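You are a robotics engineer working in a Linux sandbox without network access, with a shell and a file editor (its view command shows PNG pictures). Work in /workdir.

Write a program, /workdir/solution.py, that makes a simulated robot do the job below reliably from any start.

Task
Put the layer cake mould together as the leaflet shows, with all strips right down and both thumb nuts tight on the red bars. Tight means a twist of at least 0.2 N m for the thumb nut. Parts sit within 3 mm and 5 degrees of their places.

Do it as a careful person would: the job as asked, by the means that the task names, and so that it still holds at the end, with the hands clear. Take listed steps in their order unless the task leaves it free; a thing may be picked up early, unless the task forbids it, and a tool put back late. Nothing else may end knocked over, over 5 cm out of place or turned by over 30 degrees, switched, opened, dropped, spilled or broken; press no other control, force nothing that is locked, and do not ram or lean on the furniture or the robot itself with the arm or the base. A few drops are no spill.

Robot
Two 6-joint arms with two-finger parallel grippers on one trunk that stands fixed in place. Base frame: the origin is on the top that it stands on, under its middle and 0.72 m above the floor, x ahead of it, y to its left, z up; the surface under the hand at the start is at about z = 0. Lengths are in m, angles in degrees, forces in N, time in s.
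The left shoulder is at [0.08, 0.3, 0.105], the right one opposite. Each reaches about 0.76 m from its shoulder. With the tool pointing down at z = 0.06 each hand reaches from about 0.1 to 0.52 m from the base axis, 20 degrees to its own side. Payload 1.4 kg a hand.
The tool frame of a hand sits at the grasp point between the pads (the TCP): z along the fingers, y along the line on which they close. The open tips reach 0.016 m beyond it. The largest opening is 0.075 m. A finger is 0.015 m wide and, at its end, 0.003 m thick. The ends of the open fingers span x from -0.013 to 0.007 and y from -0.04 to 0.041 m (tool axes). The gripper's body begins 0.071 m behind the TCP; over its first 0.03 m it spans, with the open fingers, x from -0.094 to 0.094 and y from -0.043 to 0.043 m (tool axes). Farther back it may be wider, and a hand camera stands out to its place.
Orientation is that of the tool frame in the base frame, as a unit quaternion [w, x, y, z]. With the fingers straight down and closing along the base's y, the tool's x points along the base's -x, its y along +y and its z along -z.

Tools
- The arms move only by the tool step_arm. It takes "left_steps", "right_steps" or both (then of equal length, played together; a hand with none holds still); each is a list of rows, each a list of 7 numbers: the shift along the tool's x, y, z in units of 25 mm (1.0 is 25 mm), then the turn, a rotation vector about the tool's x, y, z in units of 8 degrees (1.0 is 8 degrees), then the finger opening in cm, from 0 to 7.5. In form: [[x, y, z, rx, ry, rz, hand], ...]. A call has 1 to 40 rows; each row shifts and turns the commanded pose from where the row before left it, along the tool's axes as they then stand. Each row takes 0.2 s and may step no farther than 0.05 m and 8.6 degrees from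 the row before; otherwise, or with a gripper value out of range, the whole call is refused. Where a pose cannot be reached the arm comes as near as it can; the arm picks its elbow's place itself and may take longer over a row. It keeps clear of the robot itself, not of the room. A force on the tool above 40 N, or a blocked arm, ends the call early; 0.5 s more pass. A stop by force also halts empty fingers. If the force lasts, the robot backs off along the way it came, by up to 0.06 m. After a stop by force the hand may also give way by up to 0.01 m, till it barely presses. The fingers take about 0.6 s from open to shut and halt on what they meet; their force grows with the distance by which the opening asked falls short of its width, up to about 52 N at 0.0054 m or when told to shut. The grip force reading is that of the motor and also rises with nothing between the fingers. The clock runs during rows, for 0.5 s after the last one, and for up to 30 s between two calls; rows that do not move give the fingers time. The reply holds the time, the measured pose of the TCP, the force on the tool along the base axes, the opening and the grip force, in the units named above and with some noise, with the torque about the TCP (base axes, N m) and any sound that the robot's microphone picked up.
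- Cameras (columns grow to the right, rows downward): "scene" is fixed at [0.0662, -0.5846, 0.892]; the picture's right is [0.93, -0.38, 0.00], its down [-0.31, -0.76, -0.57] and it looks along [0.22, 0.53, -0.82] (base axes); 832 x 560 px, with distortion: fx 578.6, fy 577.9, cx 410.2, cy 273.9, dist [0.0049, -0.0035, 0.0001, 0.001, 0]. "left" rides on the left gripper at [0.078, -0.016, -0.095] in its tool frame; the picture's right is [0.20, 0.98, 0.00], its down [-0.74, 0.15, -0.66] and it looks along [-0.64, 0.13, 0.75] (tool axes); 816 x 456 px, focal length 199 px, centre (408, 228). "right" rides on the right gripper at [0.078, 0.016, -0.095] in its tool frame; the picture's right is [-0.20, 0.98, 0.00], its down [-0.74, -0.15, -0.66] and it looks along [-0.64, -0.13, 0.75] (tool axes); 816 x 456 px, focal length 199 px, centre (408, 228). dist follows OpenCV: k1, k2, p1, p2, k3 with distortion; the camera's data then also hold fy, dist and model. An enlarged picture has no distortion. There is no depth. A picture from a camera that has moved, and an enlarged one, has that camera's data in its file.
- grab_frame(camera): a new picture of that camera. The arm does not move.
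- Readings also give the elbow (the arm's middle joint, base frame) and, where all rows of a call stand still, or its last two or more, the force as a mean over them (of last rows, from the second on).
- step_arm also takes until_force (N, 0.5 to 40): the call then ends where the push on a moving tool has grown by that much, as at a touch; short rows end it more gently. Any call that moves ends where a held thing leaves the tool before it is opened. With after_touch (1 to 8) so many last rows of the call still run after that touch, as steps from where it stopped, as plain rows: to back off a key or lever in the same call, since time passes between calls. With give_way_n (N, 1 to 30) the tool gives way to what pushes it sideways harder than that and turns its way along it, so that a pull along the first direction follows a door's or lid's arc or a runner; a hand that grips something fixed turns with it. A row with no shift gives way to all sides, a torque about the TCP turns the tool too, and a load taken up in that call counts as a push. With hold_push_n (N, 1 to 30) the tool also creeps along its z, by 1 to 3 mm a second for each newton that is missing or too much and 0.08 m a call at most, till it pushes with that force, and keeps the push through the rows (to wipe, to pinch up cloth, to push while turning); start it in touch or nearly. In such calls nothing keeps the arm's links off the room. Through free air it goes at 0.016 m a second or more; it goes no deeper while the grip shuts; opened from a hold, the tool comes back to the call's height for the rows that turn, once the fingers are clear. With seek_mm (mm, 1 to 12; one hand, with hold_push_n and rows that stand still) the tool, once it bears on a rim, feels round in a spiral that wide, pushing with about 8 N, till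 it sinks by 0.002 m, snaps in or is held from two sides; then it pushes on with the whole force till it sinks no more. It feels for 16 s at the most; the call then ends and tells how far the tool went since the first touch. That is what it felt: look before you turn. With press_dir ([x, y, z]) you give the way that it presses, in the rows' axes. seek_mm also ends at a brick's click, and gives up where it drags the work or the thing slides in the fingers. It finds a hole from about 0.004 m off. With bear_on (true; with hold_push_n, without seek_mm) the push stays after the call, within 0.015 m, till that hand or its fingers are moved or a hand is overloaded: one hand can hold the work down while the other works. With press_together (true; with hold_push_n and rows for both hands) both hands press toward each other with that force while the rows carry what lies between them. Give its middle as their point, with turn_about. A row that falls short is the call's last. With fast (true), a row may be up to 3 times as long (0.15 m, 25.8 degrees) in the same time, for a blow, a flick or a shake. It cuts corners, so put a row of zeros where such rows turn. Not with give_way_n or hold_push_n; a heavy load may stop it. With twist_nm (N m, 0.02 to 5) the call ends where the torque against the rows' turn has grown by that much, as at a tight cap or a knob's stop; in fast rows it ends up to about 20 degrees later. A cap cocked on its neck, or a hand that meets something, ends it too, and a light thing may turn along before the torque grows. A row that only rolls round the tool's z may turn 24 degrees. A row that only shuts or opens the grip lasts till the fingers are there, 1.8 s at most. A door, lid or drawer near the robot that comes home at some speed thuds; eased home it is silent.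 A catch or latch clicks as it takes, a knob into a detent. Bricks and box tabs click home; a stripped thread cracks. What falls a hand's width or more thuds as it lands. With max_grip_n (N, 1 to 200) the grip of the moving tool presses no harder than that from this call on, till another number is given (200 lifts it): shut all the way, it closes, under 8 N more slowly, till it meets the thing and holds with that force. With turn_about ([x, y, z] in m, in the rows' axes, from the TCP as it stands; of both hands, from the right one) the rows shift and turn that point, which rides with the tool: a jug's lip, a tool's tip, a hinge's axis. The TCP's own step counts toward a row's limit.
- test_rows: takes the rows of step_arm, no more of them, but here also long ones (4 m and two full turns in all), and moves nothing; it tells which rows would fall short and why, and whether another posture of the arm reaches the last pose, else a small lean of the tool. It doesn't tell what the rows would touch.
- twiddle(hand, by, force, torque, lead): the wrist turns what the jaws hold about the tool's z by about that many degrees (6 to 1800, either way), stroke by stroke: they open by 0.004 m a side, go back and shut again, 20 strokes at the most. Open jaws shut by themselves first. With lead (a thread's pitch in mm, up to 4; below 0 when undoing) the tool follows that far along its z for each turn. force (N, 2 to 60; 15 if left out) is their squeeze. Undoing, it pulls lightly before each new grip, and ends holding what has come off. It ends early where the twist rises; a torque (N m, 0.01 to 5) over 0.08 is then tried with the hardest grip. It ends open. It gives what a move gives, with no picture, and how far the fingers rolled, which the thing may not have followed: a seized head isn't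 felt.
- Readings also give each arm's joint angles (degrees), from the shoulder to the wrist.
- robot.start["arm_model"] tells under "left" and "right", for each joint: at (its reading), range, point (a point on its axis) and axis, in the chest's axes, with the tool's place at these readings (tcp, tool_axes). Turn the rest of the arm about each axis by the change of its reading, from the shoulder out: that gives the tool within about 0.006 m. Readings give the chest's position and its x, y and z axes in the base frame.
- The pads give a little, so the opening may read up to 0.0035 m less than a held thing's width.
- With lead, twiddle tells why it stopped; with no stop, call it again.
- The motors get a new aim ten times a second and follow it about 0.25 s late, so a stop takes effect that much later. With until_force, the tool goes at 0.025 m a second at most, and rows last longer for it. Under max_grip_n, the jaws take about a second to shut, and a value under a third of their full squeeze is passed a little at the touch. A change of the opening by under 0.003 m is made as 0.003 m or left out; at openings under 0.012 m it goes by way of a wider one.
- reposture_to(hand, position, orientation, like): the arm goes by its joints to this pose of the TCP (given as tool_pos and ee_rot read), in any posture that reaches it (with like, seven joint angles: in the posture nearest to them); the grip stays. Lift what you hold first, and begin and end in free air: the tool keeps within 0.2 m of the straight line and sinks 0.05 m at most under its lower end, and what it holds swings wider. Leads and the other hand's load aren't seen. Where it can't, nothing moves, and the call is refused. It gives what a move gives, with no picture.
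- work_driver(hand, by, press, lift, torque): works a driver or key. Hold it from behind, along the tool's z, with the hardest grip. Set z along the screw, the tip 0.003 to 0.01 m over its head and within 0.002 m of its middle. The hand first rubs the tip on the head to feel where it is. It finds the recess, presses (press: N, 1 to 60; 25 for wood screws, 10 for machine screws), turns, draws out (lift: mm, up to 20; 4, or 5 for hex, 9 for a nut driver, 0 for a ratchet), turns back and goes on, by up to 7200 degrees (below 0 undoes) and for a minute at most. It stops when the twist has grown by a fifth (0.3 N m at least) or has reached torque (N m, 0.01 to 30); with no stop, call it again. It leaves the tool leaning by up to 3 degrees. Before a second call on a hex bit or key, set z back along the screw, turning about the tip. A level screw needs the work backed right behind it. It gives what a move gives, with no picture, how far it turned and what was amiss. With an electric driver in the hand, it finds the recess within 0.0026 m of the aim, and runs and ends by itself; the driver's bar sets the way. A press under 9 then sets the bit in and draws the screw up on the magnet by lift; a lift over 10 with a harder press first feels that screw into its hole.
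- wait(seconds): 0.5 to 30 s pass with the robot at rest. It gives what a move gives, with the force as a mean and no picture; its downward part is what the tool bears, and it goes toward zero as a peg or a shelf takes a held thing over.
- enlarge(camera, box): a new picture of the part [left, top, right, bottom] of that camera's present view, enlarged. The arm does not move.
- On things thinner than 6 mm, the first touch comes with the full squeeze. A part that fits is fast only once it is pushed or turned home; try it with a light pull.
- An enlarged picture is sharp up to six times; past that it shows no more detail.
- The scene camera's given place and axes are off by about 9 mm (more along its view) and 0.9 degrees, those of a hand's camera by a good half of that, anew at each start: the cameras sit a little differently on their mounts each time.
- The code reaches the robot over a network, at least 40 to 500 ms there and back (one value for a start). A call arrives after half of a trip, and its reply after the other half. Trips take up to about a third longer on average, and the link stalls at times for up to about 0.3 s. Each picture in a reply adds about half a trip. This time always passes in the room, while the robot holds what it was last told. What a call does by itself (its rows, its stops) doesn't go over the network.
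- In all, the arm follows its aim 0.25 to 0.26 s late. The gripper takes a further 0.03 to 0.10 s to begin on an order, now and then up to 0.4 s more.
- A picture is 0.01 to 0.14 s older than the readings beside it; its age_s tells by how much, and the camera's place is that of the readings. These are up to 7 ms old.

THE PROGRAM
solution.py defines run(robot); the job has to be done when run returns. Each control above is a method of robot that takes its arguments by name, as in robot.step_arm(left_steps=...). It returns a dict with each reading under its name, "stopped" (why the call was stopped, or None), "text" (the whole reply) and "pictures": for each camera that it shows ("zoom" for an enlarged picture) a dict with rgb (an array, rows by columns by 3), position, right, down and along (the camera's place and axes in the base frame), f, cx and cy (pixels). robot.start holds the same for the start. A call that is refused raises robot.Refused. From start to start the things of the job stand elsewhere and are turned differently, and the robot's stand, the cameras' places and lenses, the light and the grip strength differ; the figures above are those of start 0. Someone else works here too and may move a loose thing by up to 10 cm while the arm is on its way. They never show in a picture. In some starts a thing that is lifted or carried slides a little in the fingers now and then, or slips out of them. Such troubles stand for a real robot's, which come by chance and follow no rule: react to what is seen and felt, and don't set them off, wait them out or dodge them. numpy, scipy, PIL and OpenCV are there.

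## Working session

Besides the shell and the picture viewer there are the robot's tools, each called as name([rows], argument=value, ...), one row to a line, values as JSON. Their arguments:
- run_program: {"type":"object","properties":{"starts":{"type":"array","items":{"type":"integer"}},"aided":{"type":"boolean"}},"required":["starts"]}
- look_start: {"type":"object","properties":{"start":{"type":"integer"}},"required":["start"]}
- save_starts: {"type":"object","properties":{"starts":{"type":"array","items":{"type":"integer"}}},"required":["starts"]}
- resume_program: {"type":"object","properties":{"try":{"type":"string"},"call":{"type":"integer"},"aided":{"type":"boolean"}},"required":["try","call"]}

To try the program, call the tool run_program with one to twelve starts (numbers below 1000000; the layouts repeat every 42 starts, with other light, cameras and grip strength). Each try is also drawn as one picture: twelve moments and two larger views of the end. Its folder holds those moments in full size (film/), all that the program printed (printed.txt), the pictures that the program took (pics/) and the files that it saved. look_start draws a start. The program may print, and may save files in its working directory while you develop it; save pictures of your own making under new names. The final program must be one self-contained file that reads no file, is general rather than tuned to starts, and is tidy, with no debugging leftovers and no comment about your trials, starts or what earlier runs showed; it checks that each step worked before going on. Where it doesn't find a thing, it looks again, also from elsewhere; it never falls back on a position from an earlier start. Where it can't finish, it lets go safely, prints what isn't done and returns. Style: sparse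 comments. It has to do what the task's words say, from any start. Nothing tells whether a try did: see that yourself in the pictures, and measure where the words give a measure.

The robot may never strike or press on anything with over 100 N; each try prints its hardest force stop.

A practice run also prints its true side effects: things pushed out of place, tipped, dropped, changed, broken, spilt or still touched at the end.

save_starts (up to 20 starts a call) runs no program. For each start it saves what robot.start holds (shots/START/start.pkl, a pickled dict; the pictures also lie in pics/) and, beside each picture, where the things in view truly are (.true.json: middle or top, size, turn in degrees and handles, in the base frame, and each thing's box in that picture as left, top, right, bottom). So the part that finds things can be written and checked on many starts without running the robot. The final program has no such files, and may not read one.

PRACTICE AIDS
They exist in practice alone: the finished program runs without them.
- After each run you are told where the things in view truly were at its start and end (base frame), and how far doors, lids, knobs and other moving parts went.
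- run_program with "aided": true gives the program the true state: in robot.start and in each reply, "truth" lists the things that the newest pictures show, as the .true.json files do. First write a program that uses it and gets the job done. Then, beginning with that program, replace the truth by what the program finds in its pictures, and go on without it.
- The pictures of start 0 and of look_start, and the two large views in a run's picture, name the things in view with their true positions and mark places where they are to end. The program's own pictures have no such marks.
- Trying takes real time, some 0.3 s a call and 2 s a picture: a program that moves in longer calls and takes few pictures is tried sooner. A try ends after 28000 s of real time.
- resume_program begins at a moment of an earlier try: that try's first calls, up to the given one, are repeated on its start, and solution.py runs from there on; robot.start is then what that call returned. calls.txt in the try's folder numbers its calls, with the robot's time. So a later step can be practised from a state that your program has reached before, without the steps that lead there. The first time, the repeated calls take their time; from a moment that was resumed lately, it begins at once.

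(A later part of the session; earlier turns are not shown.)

```bash
cd /workdir/dev; cat parts/a_geometry.py parts/b_shapes.py parts/c_belief.py
```

```text
"""Puts the layer cake mould together: long strips, cross strips, clamp bars, thumb nuts.

One Kalman filter holds the errors of the arms, the cameras and the things. Each picture
updates it by fitting the edges of the things' shapes. Lengths are in mm and angles in
radians, except in calls to the robot.
"""
from contextlib import suppress
from copy import copy
from typing import NamedTuple

import cv2
import numpy as np
from numpy.linalg import inv, norm, solve
from scipy.optimize import linear_sum_assignment
from scipy.spatial import KDTree
from scipy.spatial.transform import Rotation

DEG = np.pi / 180
TABLE, PALE, WOOD, BRASS, GREEN, RED, DARK, OTHER = range(8)


class Trouble(Exception):
    """A step did not work."""


# Geometry

def rotation(vector):
    vector = np.array(vector, float)
    matrices = Rotation.from_rotvec(vector.reshape(-1, 3)).as_matrix()
    return matrices.reshape(vector.shape + (3,))


def rotvec(matrix):
    vectors = Rotation.from_matrix(matrix.reshape(-1, 3, 3)).as_rotvec()
    return vectors.reshape(matrix.shape[:-1])


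def pose(place=(0, 0, 0), axes=np.eye(3)):
    T = np.zeros(np.broadcast_shapes(np.shape(place)[:-1], axes.shape[:-2]) + (4, 4))
    T[..., :3, :3], T[..., :3, 3], T[..., 3, 3] = axes, place, 1
    return T


def upright(x=0, y=0, z=0, yaw=0):
    x, y, z, yaw = np.broadcast_arrays(x, y, z, yaw)
    return pose(np.stack([x, y, z], -1), rotation(yaw[..., None] * (0, 0, 1)))


def raised(poses, heights):
    return upright(z=np.reshape(heights, (-1,) + (1,) * (poses.ndim - 2))) @ poses


def twist(x):
    return pose(x[..., :3], rotation(x[..., 3:]))


def untwist(T):
    return np.concatenate([T[..., :3, 3], rotvec(T[..., :3, :3])], -1)


def mapped(T, points):
    return points @ T[..., :3, :3].swapaxes(-1, -2) + T[..., None, :3, 3]


def adjoint(T):
    R = T[:3, :3]
    return np.block([[R, np.cross(T[:3, 3], R.T).T], [0 * R, R]])


def spread(*mm_and_degrees):
    return np.array(mm_and_degrees) * np.repeat([1, DEG], 3)


def grid(*axes):
    return np.stack(np.meshgrid(*axes, indexing="ij"), -1).reshape(-1, len(axes)).astype(float)


def circle(radius, z, count):
    angle = np.arange(count) * 2 * np.pi / count
    return np.c_[radius * np.cos(angle), radius * np.sin(angle), np.full(count, z)]


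def border(x, y, z, count=12):
    along = np.linspace(-1, 1, count)
    return np.vstack([grid(x * along, (-y, y), z), grid((-x, x), y * along, z)])


# Shapes

class Shape:
    """Edges to fit, boxes that hide and block, and patches whose colours tell the thing."""

    def __init__(self, name, height, *colours):
        self.name, self.height, self.colours = name, height, colours
        self.points, self.tangents = np.zeros((2, 0, 3))
        self.boxes = np.zeros((0, 2, 3))
        self.rods, self.patches = [], []
        self.proper, self.side = self, np.eye(4)

    def edge(self, a, b, step=3.0):
        a, run = np.array(a, float), np.subtract(b, a)
        count = max(1, round(norm(run) / step))
        shares = np.arange(1, count + 1)[:, None] / (count + 1)
        self.points = np.vstack([self.points, a + shares * run])
        self.tangents = np.vstack([self.tangents, np.tile(run / norm(run), (count, 1))])

    def rim(self, x0, x1, y0, y1, z, end_step=3.0):
        for x, y in ((x0, y0), (x1, y1)):
            self.edge((x0, y, z), (x1, y, z))
            self.edge((x, y0, z), (x, y1, z), end_step)

    def ring(self, radius, z, count):
        self.points = np.vstack([self.points, circle(radius, z, count)])
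        self.tangents = np.vstack([self.tangents, np.cross((0, 0, 1), circle(1, 0, count))])

    def box(self, x0, x1, y0, y1, z0, z1):
        self.boxes = np.concatenate([self.boxes, [[(x0, y0, z0), (x1, y1, z1)]]])

    def patch(self, points, worth):
        self.patches.append((points, np.array([worth.get(c, 0.0) for c in range(OTHER + 1)])))

    def on_table(self, inside, around, others=None, ground=(TABLE,)):
        self.patch(inside, {**dict.fromkeys(ground, -2), **dict.fromkeys(self.colours, 1), **(others or {})})
        self.patch(around, {**dict.fromkeys(ground, 1), **dict.fromkeys(self.colours, -2)})

    def rolled(self, degrees, middle, x, y, height):
        """The shape as it lies when it has fallen over, with its height middle over the origin."""
        shape = Shape(self.name, height, *self.colours)
        side = pose((0, 0, height / 2), rotation((degrees * DEG, 0, 0))) @ upright(z=-middle)
        shape.points, shape.tangents = mapped(side, self.points), self.tangents @ side[:3, :3].T
        shape.boxes, shape.proper, shape.side = np.sort(mapped(side, self.boxes), axis=1), self, side
        shape.on_table(np.vstack([border(x - 3, y - 3, height - 2), border(x / 2, y / 3, height - 2)]),
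                       border(x + 8, y + 8, 0.6 * height, 16), ground=(TABLE, WOOD, BRASS))
        return shape

    def edges_from(self, eye):
        """All edge points and tangents, with the outlines of the rods as seen from eye."""
        points, tangents = [self.points], [self.tangents]
        for x, radius, z0, z1 in self.rods:
            dx, dy = eye[0] - x, eye[1]
            if np.hypot(dx, dy) > 2 * radius:
                opening = np.arccos(radius / np.hypot(dx, dy))
                for angle in np.arctan2(dy, dx) + np.array([opening, -opening]):
                    points.append(grid(x + radius * np.cos(angle), radius * np.sin(angle),
                                       np.arange(z0, z1, 2)))
                    tangents.append(0 * points[-1] + (0, 0, 1))
        return np.vstack(points), np.vstack(tangents)


GROOVES, NOTCHES, STUDS = (-67.5, -22.5, 22.5, 67.5), (-56, 0, 56), (-88, 88)
LONG_SLOTS, CROSS_SLOTS = (-60, -20, 20, 60), (-40, 0, 40)
SLOT_FLOOR, RACK_TOP, GROOVE_FLOOR, DECK, STUD_TOP = 9, 21, 9, 13, 77


def plate_shape():
    shape = Shape("base plate", DECK, PALE)
    shape.rim(-115, 115, -90, 90, DECK)
    shape.box(-115, 115, -90, 90, 3, DECK)
    for y in GROOVES:
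        shape.rim(-104.5, 104.5, y - 4.3, y + 4.3, DECK, 1.5)
    for x in STUDS:
        shape.rods.append((x, 4, DECK + 3, STUD_TOP - 3))
        shape.box(x - 2.7, x + 2.7, -2.7, 2.7, DECK, STUD_TOP)
    shape.on_table(np.vstack([border(110, 85, DECK), border(60, 45, DECK, 6)]),
                   border(123, 98, 7, 16), {WOOD: -2})
    return shape


def rack_shape(name, x, y, strips, strangers):
    shape = Shape(name, RACK_TOP, WOOD, BRASS)
    shape.rim(-x, x, -y, y, RACK_TOP)
    shape.box(-x, x, -y, y, 0, RACK_TOP)
    for corner in grid((-x, x), (-y, y)):
        shape.edge((*corner, 2), (*corner, RACK_TOP))
    shape.on_table(np.vstack([border(x - 5, y - 5, RACK_TOP), border(x / 2, y / 2, RACK_TOP, 6)]),
                   border(x + 10, y + 10, 10, 16), {strips: 0.7, strangers: -2})
    return shape


def long_strip_shape():
    shape = Shape("long strip", 44, PALE)
    shape.box(-102, 102, -2.5, 2.5, 0, 24)
    for a, b in np.reshape([-102, *np.add.outer(NOTCHES, (-3, 3)).flat, 102], (-1, 2)):
        shape.box(a, b, -2.5, 2.5, 24, 42)
        shape.box(a + 2, b - 2, -2.5, 2.5, 42, 44)
        for x, y in ((a, -2.5), (b, 2.5)):
            shape.edge((a + 2, y, 44), (b - 2, y, 44))
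            shape.edge((x, -2.5, 42), (x, 2.5, 42), 1.5)
        for x, y in grid((a, b), (-2.5, 2.5)):
            shape.edge((x, y, 0 if abs(x) == 102 else 24), (x, y, 42), 2)
    for y in (-2.5, 2.5):
        shape.edge((-102, y, 0), (102, y, 0))
    return shape


def cross_strip_shape():
    shape = Shape("cross strip", 40, GREEN)
    shape.box(-83, 83, -2.5, 2.5, 20, 40)
    shape.rim(-83, 83, -2.5, 2.5, 40, 1)
    for a, b in np.reshape([-83, *np.add.outer(GROOVES, (-3, 3)).flat, 83], (-1, 2)):
        shape.box(a, b, -2.5, 2.5, 0, 20)
        for y in (-2.5, 2.5):
            shape.edge((a + 2, y, 0), (b - 2, y, 0))
        for x, y in grid((a, b), (-2.5, 2.5)):
            shape.edge((x, y, 2), (x, y, 40 if abs(x) == 83 else 20), 2)
    return shape


def bar_shape():
    shape = Shape("clamp bar", 16, RED)
    shape.rim(-80, 80, -11, 11, 16, 1.5)
    for z in (6, 16):
        shape.ring(4.6, z, 20)
    shape.box(-80, 80, -11, 11, 6, 16)
    for side in (-1, 1):
        foot = *sorted((side * 70.5, side * 80)), -11, 11, 0
        shape.box(*foot, 6)
        shape.rim(*foot, 2)
        shape.edge((-70, side * 11, 6), (70, side * 11, 6))
    for corner in grid((-80, 80), (-11, 11)):
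        shape.edge((*corner, 0), (*corner, 16), 2)
    shape.on_table(border(77, 8, 13), border(88, 19, 10))
    return shape


def nut_shape():
    shape = Shape("thumb nut", 16, BRASS, WOOD)
    shape.ring(14.5, 15.5, 48)
    shape.ring(4.1, 16, 24)
    shape.ring(14.5, 5, 48)
    shape.ring(8.8, 0, 24)
    shape.ring(4.1, 0, 24)
    shape.rods.append((0, 14.7, 6, 15))
    for x, y in ((10, 10), (13.4, 5), (5, 13.4)):
        shape.box(-x, x, -y, y, 5, 15.4)
    shape.box(-6, 6, -6, 6, 0, 5)
    shape.on_table(np.vstack([circle(12, 13, 16), circle(12, 8, 8)]), circle(24, 10, 24))
    return shape


def leaflet_shape():
    """Its origin is the middle of its front foot, and it leans back along x."""
    shape = Shape("leaflet", 0, PALE)
    for z in range(0, 265, 53):
        shape.box(z / 2, 193, -210, 210, z, z + 53)
    for z in (5, 260):
        shape.edge((z / 2, -210, z), (z / 2, 210, z))
    sheet = grid(0, np.linspace(-200, 200, 16), (8, 40, 120, 250))
    sheet[:, 0] = sheet[:, 2] / 2
    shape.on_table(sheet, np.vstack([grid((-10, -25), np.linspace(-200, 200, 16), 0),
                                     grid((10, 40, 70), (-260, -230, 230, 260), 0)]))
    return shape


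def finger_shape(side):
    shape = Shape("finger", 0, DARK)
    corners = FINGER * (1, side, 1)
    for a, b, step in ((0, 1, 4), (1, 2, 3), (3, 4, 1), (4, 5, 3), (5, 6, 3)):
        shape.edge(corners[a], corners[b], step)
    return shape


# A finger's corners in the tool frame, with y counted outward from its pad.
FINGER = np.array([(-51.5, 2.2, -36.8), (-6.9, -0.4, 13), (4, 0.2, 15.5), (6, -0.2, 13.6),
                   (6, 2.5, 14.5), (5.9, 7.4, -12.6), (5.9, 18.5, -39), (4.7, 24.7, -60),
                   (6.3, 2.9, -53.5), (2, 26, -67), (-55, 3, -60), (-50, 22, -60)])
HEEL = grid(range(-92, -19, 12), (0, 14, 28), (-49, -70))
PLATE, BAR, NUT, LEAFLET = plate_shape(), bar_shape(), nut_shape(), leaflet_shape()
LONG, CROSS = long_strip_shape(), cross_strip_shape()
LONG_RACK = rack_shape("long strip holder", 113, 77, PALE, GREEN)
CROSS_RACK = rack_shape("cross strip holder", 94, 57, GREEN, PALE)
FLAT_LONG, FLAT_CROSS = LONG.rolled(90, 22, 102, 22, 5), CROSS.rolled(90, 20, 83, 20, 5)
TIPPED_BAR, UPTURNED_BAR = BAR.rolled(90, 11, 80, 5, 22), BAR.rolled(180, 8, 80, 11, 16)
TIPPED_NUT, UPTURNED_NUT = NUT.rolled(90, 8, 12, 8, 30), NUT.rolled(180, 8, 12, 12, 16)
# How a part may lie when it has fallen, and on what level.
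FALLS = {LONG: ((FLAT_LONG, 0), (FLAT_LONG, RACK_TOP)), CROSS: ((FLAT_CROSS, 0), (FLAT_CROSS, RACK_TOP)),
         BAR: ((BAR, 0), (TIPPED_BAR, 0), (UPTURNED_BAR, 0)), NUT: ((NUT, 0), (TIPPED_NUT, 0), (UPTURNED_NUT, 0))}


# Belief

class Belief:
    """The joint covariance of the errors of all frames."""

    def __init__(self):
        self.frames, self.cov = [], np.zeros((0, 0))

    def save(self):
        return self.cov.copy(), [frame.value for frame in self.frames]

    def restore(self, saved):
        self.cov = saved[0].copy()
        for frame, value in zip(self.frames, saved[1]):
            frame.value = value

    def shift(self, errors):
        for frame in self.frames:
            frame.nudge(errors[frame.span])

    def measure(self, H, errors, sigmas):
        """Takes in that H times the state's error was found to be errors."""
        gain = solve(H @ self.cov @ H.T + np.diag(np.square(sigmas)), H @ self.cov).T
        self.shift(gain @ errors)
        self.cov = self.cov - gain @ H @ self.cov
        self.cov = (self.cov + self.cov.T) / 2


class Frame:
    """An uncertain pose within a parent frame, or within the world."""

    def __init__(self, belief, value, sigmas, parent=None):
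        self.belief, self.value, self.parent = belief, value, parent
        self.span = slice(len(belief.cov), len(belief.cov) + len(sigmas))
        belief.frames.append(self)
        belief.cov = np.pad(belief.cov, (0, len(sigmas)))
        self.loosen(sigmas)

    def world(self):
        return self.parent.world() @ self.value if self.parent else self.value

    def seen_from(self, other):
        return inv(other.world()) @ self.world()

    def freedoms(self):
        return adjoint(self.world())

    def jacobian(self):
        J = self.parent.jacobian() if self.parent else np.zeros((6, len(self.belief.cov)))
        J[:, self.span] = self.freedoms()
        return J

    def jacobian_from(self, other):
        """How the state's errors move this frame against the other, in this frame's axes."""
        return adjoint(inv(self.world())) @ (self.jacobian() - (other.jacobian() if other else 0))

    def doubt_from(self, other):
        H = self.jacobian_from(other)
        return H @ self.belief.cov @ H.T

    def nudge(self, errors):
        if errors.any():
            self.value = self.value @ twist(errors)

    def loosen(self, sigmas):
        self.belief.cov[self.span, self.span] += np.diag(np.square(sigmas))

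    def reset(self, value, sigmas, keep=0.0):
        self.value = value
        self.belief.cov[self.span] *= keep
        self.belief.cov[:, self.span] *= keep
        self.loosen(sigmas * np.sqrt(1 - keep ** 2))

    def attach(self, parent):
        change = np.eye(len(self.belief.cov))
        change[self.span] = self.jacobian_from(parent)
        self.belief.cov = change @ self.belief.cov @ change.T
        self.value, self.parent = self.seen_from(parent) if parent else self.world(), parent


class Body(Frame):
    """A thing; its value is None while its place is unknown."""

    def __init__(self, belief, shape, value=None, sigmas=np.zeros(6), parent=None):
        super().__init__(belief, value, sigmas, parent)
        self.shape, self.last, self.handled = shape, upright(300), False

    def forget(self):
        self.last, self.parent, self.shape = self.world(), None, self.shape.proper
        self.reset(None, np.zeros(6))

    def known(self):
        return self.value is not None and (not isinstance(self.parent, Body) or self.parent.known())
```

```bash
cd /workdir/dev; cat parts/d_vision.py parts/e_arm.py
```

```text
# Vision

def camera_pose(picture):
    axes = np.array([picture["right"], picture["down"], picture["along"]]).T
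    return pose(1000 * np.array(picture["position"]), rotation(rotvec(axes)))


def log_colours(rgb):
    logs = np.log(cv2.GaussianBlur(rgb.astype(np.float32), (0, 0), 0.7) + 6)
    return logs[..., 0] - logs[..., 1], logs[..., 2] - logs[..., 1], logs.mean(2)


def table_tone(rgb):
    """The colour of the blue table top, by which a camera's cast is taken out."""
    red, blue, light = log_colours(rgb)
    tone, least = np.array([-0.25, 0.13, np.log(110)]), 0.1
    for _ in range(3):
        table = (blue - red > least) & (blue > -0.05) & (light > np.log(45))
        if table.mean() > 0.02:
            tone = np.array([np.median(channel[table]) for channel in (red, blue, light)])
            least = tone[1] - tone[0] - 0.1
    return tone


class Camera(Frame):
    def __init__(self, belief, name, picture, value, sigmas, parent=None):
        super().__init__(belief, value, sigmas, parent)
        self.name, self.nominal, self.tone = name, value, table_tone(picture["rgb"])
        self.f, self.size = picture["f"], np.array(picture["rgb"].shape[1::-1])

    def box_around(self, points):
        """The part of the picture to enlarge so that it shows these points of the world."""
        local = mapped(inv(self.world()), points)
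        pixels = np.clip(local[:, :2] / np.maximum(local[:, 2:], 1) * self.f + self.size / 2, 0, self.size)
        half = np.clip(0.55 * (np.ptp(pixels, axis=0) / self.size).max(), 1 / 8, 1 / 2.5) * self.size
        middle = np.clip((pixels.min(0) + pixels.max(0)) / 2, half, self.size - half)
        return np.rint([*(middle - half), *(middle + half)]).astype(int).tolist()


class View:
    """A picture without distortion, with a colour label for each pixel."""

    def __init__(self, camera, picture):
        self.camera, self.f = camera, float(picture["f"])
        self.centre = np.array([picture["cx"], picture["cy"]]) - 0.5
        rgb = np.ascontiguousarray(picture["rgb"])
        if "dist" in picture:
            lens, ideal = (np.c_[np.diag([self.f, fy, 0])[:, :2], [*self.centre, 1]]
                           for fy in (picture["fy"], self.f))
            rgb = cv2.undistort(rgb, lens, np.array(picture["dist"], float), None, ideal)
        self.image = rgb.astype(np.float32)
        self.size = np.array(rgb.shape[1::-1])
        self.hidden = np.zeros(rgb.shape[:2], np.uint8)
        red, blue, light = (channel - tone for channel, tone in zip(log_colours(rgb), camera.tone))
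        red, blue = red - 0.27, blue + 0.14
        rules = {RED: (red > 0.55) & (blue > -1.2 * red),
                 GREEN: (red < -0.22) & (blue < -0.25),
                 BRASS: (red > 0) & (blue < -1.3),
                 WOOD: (red > 0.05) & (blue < -0.4),
                 DARK: (light < -1.5) | ((light < -0.62) & (blue - red < 0.2)
                                         & (abs(red) < 0.25) & (blue > -0.4)),
                 TABLE: (blue - red > 0.17) & (blue > -0.08),
                 PALE: (abs(red) < 0.2) & (blue > -0.35) & (blue < 0.15)}
        self.label = np.select(list(rules.values()), list(rules), OTHER).astype(np.uint8)

    def pixels(self, points):
        return points[..., :2] / np.maximum(points[..., 2:], 1e-3) * self.f + self.centre

    def lookup(self, layer, pixels, outside):
        index = np.rint(np.clip(pixels, -1, self.size)).astype(int) + 1
        return np.pad(layer, 1, constant_values=outside)[index[..., 1], index[..., 0]]

    def hide(self, points):
        """Masks the convex hull of these points of the world."""
        local = mapped(inv(self.camera.world()), points)
        if local[:, 2].min() > 5:
            hull = cv2.convexHull(np.rint(self.pixels(local)).astype(np.int32))
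            for layer, mark in ((self.hidden, 1), (self.label, OTHER)):
                cv2.fillConvexPoly(layer, hull, mark)
                cv2.polylines(layer, [hull], True, mark, 1 + round(self.f / 70))

    def without(self, bodies):
        """A copy in which these bodies are masked."""
        view = copy(self)
        view.hidden, view.label = self.hidden.copy(), self.label.copy()
        for body in bodies:
            view.hide(mapped(body.world(), body.shape.points))
        return view

    def likeness(self, shape, poses):
        """How well the colours fit the shape at each of these poses; 2 is perfect."""
        local = inv(self.camera.world()) @ poses
        return sum(worth[self.lookup(self.label, self.pixels(mapped(local, points)), OTHER)].mean(-1)
                   for points, worth in shape.patches)

    def best_match(self, shape, start, cov, rng):
        """The likeliest twist of the pose start within cov, by the cross-entropy method."""
        mean, least, prior = np.zeros(6), 0.002 * cov, inv(cov + 1e-12 * np.eye(6))
        for _ in range(9):
            trials = rng.multivariate_normal(mean, cov, 500, method="eigh")
            scores = self.likeness(shape, start @ twist(trials))
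            scores -= 0.004 * (trials @ prior * trials).sum(1)
            best = trials[np.argsort(-scores)[:40]]
            cov = (best - mean).T @ (best - mean) / len(best) + least
            mean = best.mean(0)
        return mean

    def candidates(self, shape, rng, level=0):
        """The best poses for a shape anywhere on this level, with their likeness."""
        rows, columns = np.nonzero(np.isin(self.label, shape.colours))
        eye = self.camera.world()
        rays = np.c_[(np.c_[columns, rows] - self.centre) / self.f, 1 + 0 * rows] @ eye[:3, :3].T
        x, y, _ = (eye[:3, 3] + rays * (level + shape.height - eye[2, 3]) / np.minimum(rays[:, 2:], -1e-6)).T
        near = (x > 50) & (x < 750) & (abs(y) < 650)
        cells = np.unique(np.rint(np.c_[x, y][near] / 5), axis=0) * 5
        if not len(cells):
            return []
        x, y = cells[rng.integers(len(cells), size=min(6000, 30 * len(cells)))].T
        poses = upright(x, y, level, rng.uniform(-np.pi, np.pi, len(x)))
        scores, found = self.likeness(shape, poses), []
        while len(found) < 5 and scores.max() > 0.3:
            start = poses[scores.argmax()]
            scores[norm(poses[:, :3, 3] - start[:3, 3], axis=1) < 30] = 0
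            cov = np.diag(spread(15, 15, 0, 0, 0, 15) ** 2)
            best = start @ twist(self.best_match(shape, start, cov, rng))
            found.append((self.likeness(shape, best), best))
        return sorted(found, key=lambda pair: -pair[0])


def occluded(eye, points, solids):
    hidden = np.zeros(len(points), bool)
    for shape, place in solids:
        local = mapped(inv(place), np.vstack([eye, points]))
        rays = (local[1:] - local[0])[:, None] + 1e-9
        faces = (shape.boxes + [[0.05], [-0.05]] - local[0]).swapaxes(0, 1)[:, None] / rays
        enter, leave = faces.min(0).max(2), faces.max(0).min(2)
        hidden |= ((enter < leave) & (enter < 1) & (leave > 0)).any(1)
    return hidden


class Outline:
    """The edge points of a body that a view should show, and the edges found near them."""

    def __init__(self, view, body, solids):
        self.view, self.body = view, body
        T = body.seen_from(view.camera)
        points, tangents = body.shape.edges_from(inv(T)[:3, 3])
        local = mapped(T, points)
        pixels = view.pixels(local)
        shown = (view.lookup(view.hidden, pixels, 1) == 0) & (local[:, 2] > 20)
        shown &= ((pixels > 3) & (pixels < view.size - 4)).all(1)
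        shown &= norm(np.cross(local, tangents @ T[:3, :3].T), axis=1) > 0.12 * norm(local, axis=1)
        shown[shown] = ~occluded(view.camera.world()[:3, 3], mapped(body.world(), points[shown]), solids)
        self.points, self.tangents = points[shown], tangents[shown]
        self.jacobian = body.jacobian_from(view.camera)

    def search(self, reach):
        view, T = self.view, self.body.seen_from(self.view.camera)
        self.pixels = view.pixels(mapped(T, self.points))
        along = view.pixels(mapped(T, self.points + 0.1 * self.tangents)) - self.pixels
        along = (along / norm(along, axis=1, keepdims=True))[:, None]
        self.normals = along[..., ::-1] * (-1, 1)
        steps = np.arange(-np.ceil(reach) - 2, np.ceil(reach) + 2.1, 0.5)
        line = self.pixels[:, None] + steps[:, None] * self.normals
        profile = sum(cv2.remap(view.image, (line + side * along).astype(np.float32), None,
                                cv2.INTER_LINEAR, borderMode=cv2.BORDER_REPLICATE)
                      for side in (-1.2, 0, 1.2)) / 3
        slope = norm(profile[:, 3:] - profile[:, :-3], axis=2)
        light = norm(profile[:, 4:-1] + profile[:, 1:-4], axis=2) / 2
        before, peak, after = slope[:, :-2], slope[:, 1:-1], slope[:, 2:]
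        bend = np.minimum(before - 2 * peak + after, -1e-6)
        self.offsets = steps[2:-3] + 0.25 + 0.25 * np.clip((before - after) / bend, -1, 1)
        self.strength = (peak > before) * (peak >= after) * np.clip((peak - 5) / (0.3 * light + 15), 0, 1)
        spots = self.pixels[:, None] + self.offsets[..., None] * self.normals
        sides = view.lookup(view.label, np.array([spots - 2 * self.normals, spots + 2 * self.normals]), OTHER)
        self.strength *= np.where(np.isin(sides, self.body.shape.colours).any(0), 1, 0.15)
        self.strength *= view.lookup(view.hidden, spots, 1) == 0

    def pull(self, sigma):
        """Information matrix and gradient for the body's pose; also weighs each point."""
        T = self.body.seen_from(self.view.camera)
        local, normals = mapped(T, self.points), self.normals[:, 0]
        gaps = self.offsets - ((self.view.pixels(local) - self.pixels) * normals).sum(1)[:, None]
        shares = self.strength * np.exp(-0.5 * (gaps / sigma) ** 2)
        total = shares.sum(1) + 1e-9
        self.weights = total / (total + 0.12)
        slopes = np.c_[normals, -(normals * local[:, :2]).sum(1) / local[:, 2]]
        slopes = slopes * self.view.f / local[:, 2:] @ T[:3, :3]
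        J = np.c_[slopes, np.cross(self.points, slopes)]
        weighted = J.T * self.weights / (3 * sigma ** 2)
        information, gradient = weighted @ J, weighted @ ((shares * gaps).sum(1) / total)
        damping = np.eye(6) + information * spread(0.12, 0.12, 0.12, 0.05, 0.05, 0.03) ** 2
        return solve(damping, information), solve(damping, gradient)


class Fit:
    """How well edges were met, and how unlikely the change was that it took (chi squared)."""

    def __init__(self, outlines, surprise):
        self.outlines, self.surprise = outlines, surprise

    def support(self, body, parts=()):
        """The share of the edges that were met, lengthwise or crosswise, whichever is less."""
        views = {}
        for outline in self.outlines:
            if outline.body in (body, *parts):
                runs = outline.tangents @ outline.body.seen_from(body)[:3, :3].T
                views.setdefault(outline.view, []).append(np.c_[outline.weights, abs(runs[:, :2]) < 0.8])
        tables = [np.vstack(rows) for rows in views.values()]
        shares = [min(rows[across > 0, 0].mean() for across in rows.T[1:] if across.sum() >= 7) for rows in tables]
        return np.average(shares, weights=list(map(len, tables))) if tables else 0.0


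def fit_edges(views, bodies, solids, blur):
    """Updates the belief so that the bodies' edges meet the views'; blur is the doubt in pixels."""
    belief, finest = bodies[0].belief, 0.7
    prior, errors = belief.save(), np.zeros(len(belief.cov))
    sigmas = np.geomspace(blur, finest, max(2, int(np.log(blur / finest) / 0.4) + 2))
    for level, sigma in enumerate(sigmas):
        if level in (0, len(sigmas) - 2):
            places = [(body.shape, body.world()) for body in solids]
            outlines = [Outline(view, body, places) for view in views for body in bodies]
            outlines = [outline for outline in outlines if len(outline.points) >= 15]
        for outline in outlines:
            outline.search(2.5 * sigma)
        for _ in range(4):
            information, gradient = np.zeros_like(belief.cov), np.zeros_like(errors)
            for outline in outlines:
                own_information, own_gradient = outline.pull(sigma)
                information += outline.jacobian.T @ own_information @ outline.jacobian
                gradient += outline.jacobian.T @ own_gradient
            cov = solve(np.eye(len(errors)) + prior[0] @ information, prior[0])
            errors += 1.3 * (cov @ (gradient + information @ errors) - errors)
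            belief.restore(prior)
            belief.shift(errors)
    belief.cov = (cov + cov.T) / 2
    return Fit(outlines, abs(errors @ gradient))


# Arms

JOINTS = [0, 1, 3, 4, 5, 6]
FRICTION = np.array([0.25, 0.65, 0.6, 0.35, 0.4, 0.33]) * DEG   # lag at which a joint moves
PLAY = spread(0.4, 0.4, 0.25, 0.06, 0.06, 0.08)                 # what the arm's model leaves over
PARKED = np.array([-30, -25, 113, 75, 90, 0]) * DEG
ROW = np.array([25, 25, 25, 8 * DEG, 8 * DEG, 8 * DEG])
# Spheres (x, y, z, radius) that fill the gripper's body and camera, in the tool frame.
GRIPPER = np.array([(-44, 0, -120, 48), (-70, 22, -95, 24), (-70, -22, -95, 24), (-20, 28, -93, 24),
                    (-20, -28, -93, 24), (30, 0, -125, 25), (82, 0, -110, 30)], float)


class Linkage(Frame):
    """An arm's joints; its value holds their offsets and their droop under gravity."""

    def __init__(self, belief, start, side):
        model = start["arm_model"][side]
        points = 1000 * np.array(model["point"])[JOINTS]
        self.stand = pose(1000 * np.array(start["chest position"]) + points[0])
        sigmas = np.array([3, 2, 2, 3, 1.5, 3.5, 0, 0.5, 0.6, 1.5, 0.5, 0]) * DEG
        super().__init__(belief, np.zeros(12), sigmas, Frame(belief, self.stand, spread(4, 4, 3, 0.9, 0.9, 0)))
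        self.points, self.axes = points - points[0], np.array(model["axis"])[JOINTS]
        self.axes /= norm(self.axes, axis=1, keepdims=True)
        self.screws = np.zeros((6, 4, 4))
        self.screws[:, :3, :3] = np.cross(np.eye(3), self.axes[:, None])
        self.screws[:, :3, 3] = np.cross(self.points, self.axes)
        self.zero = np.array(model["at"])[JOINTS] * DEG
        self.q = self.zero.copy()
        self.tip = pose(1000 * np.array(model["tcp"]) - points[0],
                        rotation(rotvec(np.array(model["tool_axes"]).T)))
        self.low, self.high = (np.array(model["range"])[JOINTS] + (5, -5)).T * DEG
        self.low[2] = 38 * DEG   # near a straight elbow the readings mislead

    def chain(self, q, base):
        """The tool's pose, the joints' axes and the joints' points."""
        angles = (q - self.zero)[..., None, None]
        links = np.eye(4) + np.sin(angles) * self.screws + (1 - np.cos(angles)) * (self.screws @ self.screws)
        for i in range(6):
            base = links[..., i, :, :] = base @ links[..., i, :, :]
        axes = (links[..., :3, :3] @ self.axes[..., None])[..., 0]
        return base @ self.tip, axes, mapped(links, self.points[:, None])[..., 0, :]

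    def as_read(self, q):
        return self.chain(q, self.stand)

    def levers(self, q):
        tool, axes, points = self.as_read(q)
        return np.cross(axes, points - mapped(tool, GRIPPER[:1, :3]))[..., 2] / 250

    def as_built(self, q):
        return self.chain(q + self.value[:6] + self.value[6:] * self.levers(q), self.parent.world())

    def world(self):
        key = (self.q.tobytes(), self.value.tobytes(), self.parent.value.tobytes())
        if getattr(self, "memo", [None])[0] != key:
            self.memo = key, self.as_built(self.q)[0]
        return self.memo[1]

    def freedoms(self):
        _, axes, points = self.as_built(self.q)
        J = np.c_[np.cross(points, axes), axes].T
        return np.c_[J, J * self.levers(self.q)]

    def nudge(self, errors):
        self.value = self.value + errors

    def inverse(self, goals, q, chain, lever=150.0, slack=0.0):
        """Joint angles nearest to the goals, and the miss; lever weighs turns against shifts."""
        q = np.array(np.broadcast_to(q, goals.shape[:-2] + (6,)))
        low, high = self.low - slack, self.high + slack
        for _ in range(25):
            tool, axes, points = chain(q)
            miss = np.concatenate([goals[..., :3, 3] - tool[..., :3, 3],
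                                   lever * rotvec(goals[..., :3, :3] @ inv(tool[..., :3, :3]))], -1)
            J = np.concatenate([np.cross(axes, tool[..., None, :3, 3] - points), lever * axes], -1)
            step = (J @ miss[..., None])[..., 0]
            for _ in range(2):
                J = J * ~((q <= low) & (step < 0) | (q >= high) & (step > 0))[..., None]
                step = solve(J @ J.swapaxes(-1, -2) + 4 * np.eye(6), J @ miss[..., None])[..., 0]
            if abs(step).max() < 1e-5:
                break
            q = np.clip(q + step / np.maximum(1, abs(step).max(-1, keepdims=True) / 0.4), low, high)
        return q, norm(miss, axis=-1)

    def guess(self, goals):
        """A posture from which the inverse finds the goals with the elbow up."""
        reach = goals[..., :3, 3] - self.stand[:3, 3]
        q = np.zeros(goals.shape[:-2] + (6,)) + np.array([0, 25, 75, 75, 90, 0]) * DEG
        q[..., 0] = np.arctan2(reach[..., 1], reach[..., 0]) * np.sign(self.axes[0, 2])
        tool, axes, _ = self.as_read(q)
        now, then = tool[..., :3, 1], goals[..., :3, 1]
        q[..., 5] = np.arctan2((np.cross(now, then) * axes[..., 5, :]).sum(-1), (now * then).sum(-1))
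        return np.clip(q, self.low, self.high)


class Hand:
    """Moves one arm. The command runs ahead of the joints by their sag and their friction."""

    def __init__(self, robot, belief, side):
        self.robot, self.side = robot, side
        self.arm = Linkage(belief, robot.start, side)
        self.tool = Frame(belief, np.eye(4), PLAY, self.arm)
        picture = robot.start["pictures"][side]
        mount = inv(self.arm.stand @ self.arm.tip) @ camera_pose(picture)
        self.camera = Camera(belief, side, picture, mount, spread(4, 3.5, 5, 0.3, 0.3, 0.3), self.tool)
        self.fingers = [Body(belief, finger_shape(sign), pose((0, 37.5 * sign, 0)), parent=self.tool)
                        for sign in (-1, 1)]
        self.held, self.opening, self.calibrated = None, 75.0, False
        self.command, self.sag = self.arm.q.copy(), np.zeros(6)
        self.read(robot.start)

    def read(self, reply):
        self.gap = 1000 * reply[self.side + "_finger_gap"]
        self.force = np.array(reply[self.side + "_ft_force"])
        # The tool's place is read more finely than the angles.
        q = np.array(reply[self.side + "_joint angles"])[JOINTS] * DEG
        tool, axes, points = self.arm.as_read(q)
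        J = np.cross(axes, tool[:3, 3] - points)
        miss = 1000 * np.array(reply[self.side + "_tool_pos"]) - tool[:3, 3]
        self.arrive(q + J @ solve(J.T @ J + 2e4 * np.eye(3), miss))

    def arrive(self, q):
        way = abs(q - self.arm.q).max()
        keep = np.exp(-np.sqrt(way / (5 * DEG)))
        self.tool.reset(twist(keep * untwist(self.tool.value)), PLAY, keep)
        self.arm.loosen(np.repeat([0.02 * DEG * np.sqrt(way), 0], 6))
        self.arm.q = q

    def poses(self, q):
        return self.arm.as_built(q)[0] @ self.tool.value

    def angles(self, goals, q=None, **options):
        q = self.arm.guess(goals) if q is None else q
        return self.arm.inverse(goals @ inv(self.tool.value), q, self.arm.as_built, **options)

    def finger_points(self, opening):
        return [(points + (0, opening / 2, 0)) * (1, side, 1) for points in (FINGER, HEEL) for side in (-1, 1)]

    def finger_edges(self, opening):
        return [finger.shape.points[::2] + (0, side * opening / 2, 0) for finger, side in zip(self.fingers, (-1, 1))]

    def spheres(self, q):
        """Centres and radii of spheres that fill the arm and the gripper's body."""
        tool, axes, points = self.arm.as_built(q)
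        shares = np.linspace(0, 1, 6)[:, None]
        links = [points[..., [i], :] * (1 - shares) + points[..., [i + 1], :] * shares for i in (1, 2)]
        wrist = points[..., [4], :] + axes[..., [4], :] * [[-30], [0], [30]]
        centres = np.concatenate([*links, wrist, points[..., 5:, :], mapped(tool, GRIPPER[:, :3])], -2)
        return centres, np.r_[np.full(16, 42), GRIPPER[:, 3]]

    def call(self, control, **arguments):
        reply = getattr(self.robot, control)(**arguments)
        self.read(reply)
        if reply["stopped"]:
            self.command = self.arm.q + self.sag
        return reply["stopped"]

    def send(self, commands, opening=None, **options):
        """Plays commanded joint angles, one to a row; returns why it stopped, if it did."""
        self.opening = self.opening if opening is None else opening
        for first in range(0, len(commands), 40):
            batch = np.array([self.command, *commands[first:first + 40]])
            poses = self.arm.as_read(batch)[0]
            rows = np.insert(untwist(inv(poses[:-1]) @ poses[1:]) / ROW, 6, self.opening / 10, axis=1)
            self.command = batch[-1]
            stopped = self.call("step_arm", **{self.side + "_steps": rows.tolist()}, **options)
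            if stopped:
                return stopped
        return None

    def paced(self, commands, pace, turn=7.5):
        """The way through these commands, cut into rows of at most pace mm and turn degrees."""
        way = np.array([self.command, *commands])
        way = np.concatenate([np.linspace(a, b, 8) for a, b in zip(way, way[1:])])
        poses = self.arm.as_read(way)[0]
        steps = untwist(inv(poses[:-1]) @ poses[1:])
        rows = np.maximum(norm(steps[:, :3], axis=1) / pace, norm(steps[:, 3:], axis=1) / (turn * DEG))
        rows = np.r_[0, np.cumsum(rows + 1e-9)]
        marks = np.linspace(0, rows[-1], int(rows[-1]) + 2)[1:]
        return np.array([np.interp(marks, rows, joint) for joint in way.T]).T

    def leading(self, path):
        """The commands under which the joints keep to the path despite their friction."""
        q, lead, commands = self.arm.q, self.command - self.sag - self.arm.q, []
        lead = np.clip(lead, -FRICTION, FRICTION)
        for target in path:
            lead = np.clip(lead + FRICTION * (target - q) / (0.1 * DEG), -FRICTION, FRICTION)
            commands.append(target + self.sag + lead)
            q = target
        return commands

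    def follow(self, path, pace=25.0, turn=7.5, free=True, **options):
        """Moves along joint angles; unless free, the hand may meet something on the way."""
        commands = self.paced(self.leading(path), pace, turn)
        stopped = self.send([*commands, commands[-1]], fast=turn > 8, **options)
        if free and (stopped or abs(path[-1] - self.arm.q).max() > 2.5 * DEG):
            raise Trouble(stopped or f"the {self.side} arm was held up")
        if free:
            self.sag += 0.3 * np.clip(path[-1] - self.arm.q, -0.6 * DEG, 0.6 * DEG)
        return stopped

    def miss(self, q):
        """How the tool, or what it holds, lies off where these joint angles would put it."""
        point = self.held.value if self.held else np.eye(4)
        return untwist(inv(self.poses(q) @ point) @ self.tool.world() @ point)

    def straight(self, goal):
        """Joint angles along a straight line from here to the goal."""
        here = self.tool.world()
        way = untwist(inv(here) @ goal)
        shares = np.linspace(0, 1, 2 + int(norm(way[:3]) / 8 + norm(way[3:]) / (5 * DEG)))[1:, None]
        path, miss = self.angles(here @ twist(shares * way), self.arm.q, slack=2 * DEG)
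        if miss.max() > 2:
            raise Trouble(f"the {self.side} arm can't reach")
        return path

    def rise(self, height):
        self.follow(self.straight(raised(self.tool.world(), height)[0]), 6)

    def withdraw(self, way):
        self.follow(self.straight(self.tool.world() @ upright(z=-way)), 8)

    def reach(self, goal):
        """Goes straight to the goal, making up for a joint that sticks; tells if it got there."""
        path = self.straight(goal)
        stopped = self.follow(path, 5, free=False)
        if not stopped and 4 < norm(self.miss(path[-1])[:3]) < 10:
            stopped = self.send([self.command + 0.7 * (path[-1] - self.arm.q)] * 2)
        return not stopped and norm(self.miss(path[-1])[:3]) < 6

    def swing(self, q):
        """Goes through free air by the joints. This also tells the robot's own command anew."""
        command = self.leading([q])[0] - self.sag
        goal = self.arm.as_read(command)[0]
        try:
            stopped = self.call("reposture_to", hand=self.side, position=(goal[:3, 3] / 1000).tolist(),
                                orientation=Rotation.from_matrix(goal[:3, :3]).as_quat(scalar_first=True).tolist(),
                                like=np.insert(command / DEG, 2, 0).tolist())
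        except self.robot.Refused:
            self.follow([q])
            return
        if stopped:
            raise Trouble(f"the {self.side} arm was stopped: {stopped}")
        self.command, self.sag = command, np.zeros(6)

    def settle(self, goal, tolerance):
        """Centres the tool on the goal by fading shakes that free the joints of their friction."""
        q = self.straight(goal)[-1]
        shakes = np.outer(np.arange(7, -1, -1) / 4 * (-1) ** np.arange(8), FRICTION * (1, 1, -1, 1, 1, 1))
        for _ in range(2):
            miss = self.miss(q)
            if norm(miss[:3] * (1, 1, 0.6)) + 60 * abs(miss[5]) < tolerance:
                break
            if self.send([*self.paced([q + self.sag], 10), *(q + self.sag + shakes)]):
                raise Trouble(f"the {self.side} arm was held up")
            self.sag += 0.5 * np.clip(q - self.arm.q, -0.6 * DEG, 0.6 * DEG)

    def holds(self, width):
        return abs(self.gap - width + 1.5) < 2.6

    def relax(self):
        self.send([*self.paced([self.arm.q + self.sag], 25), self.arm.q + self.sag])

    def grip(self, opening):
        self.send([self.command] * 2, opening)

    def clasp(self, goal, width, name):
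        """Goes to the goal and shuts the fingers on a thing of this width."""
        opening = self.opening
        if not self.reach(goal):
            raise Trouble(f"the fingers don't get to the {name}")
        self.grip(0)
        if not self.holds(width):
            self.grip(opening)
            raise Trouble(f"the fingers missed the {name}")
```

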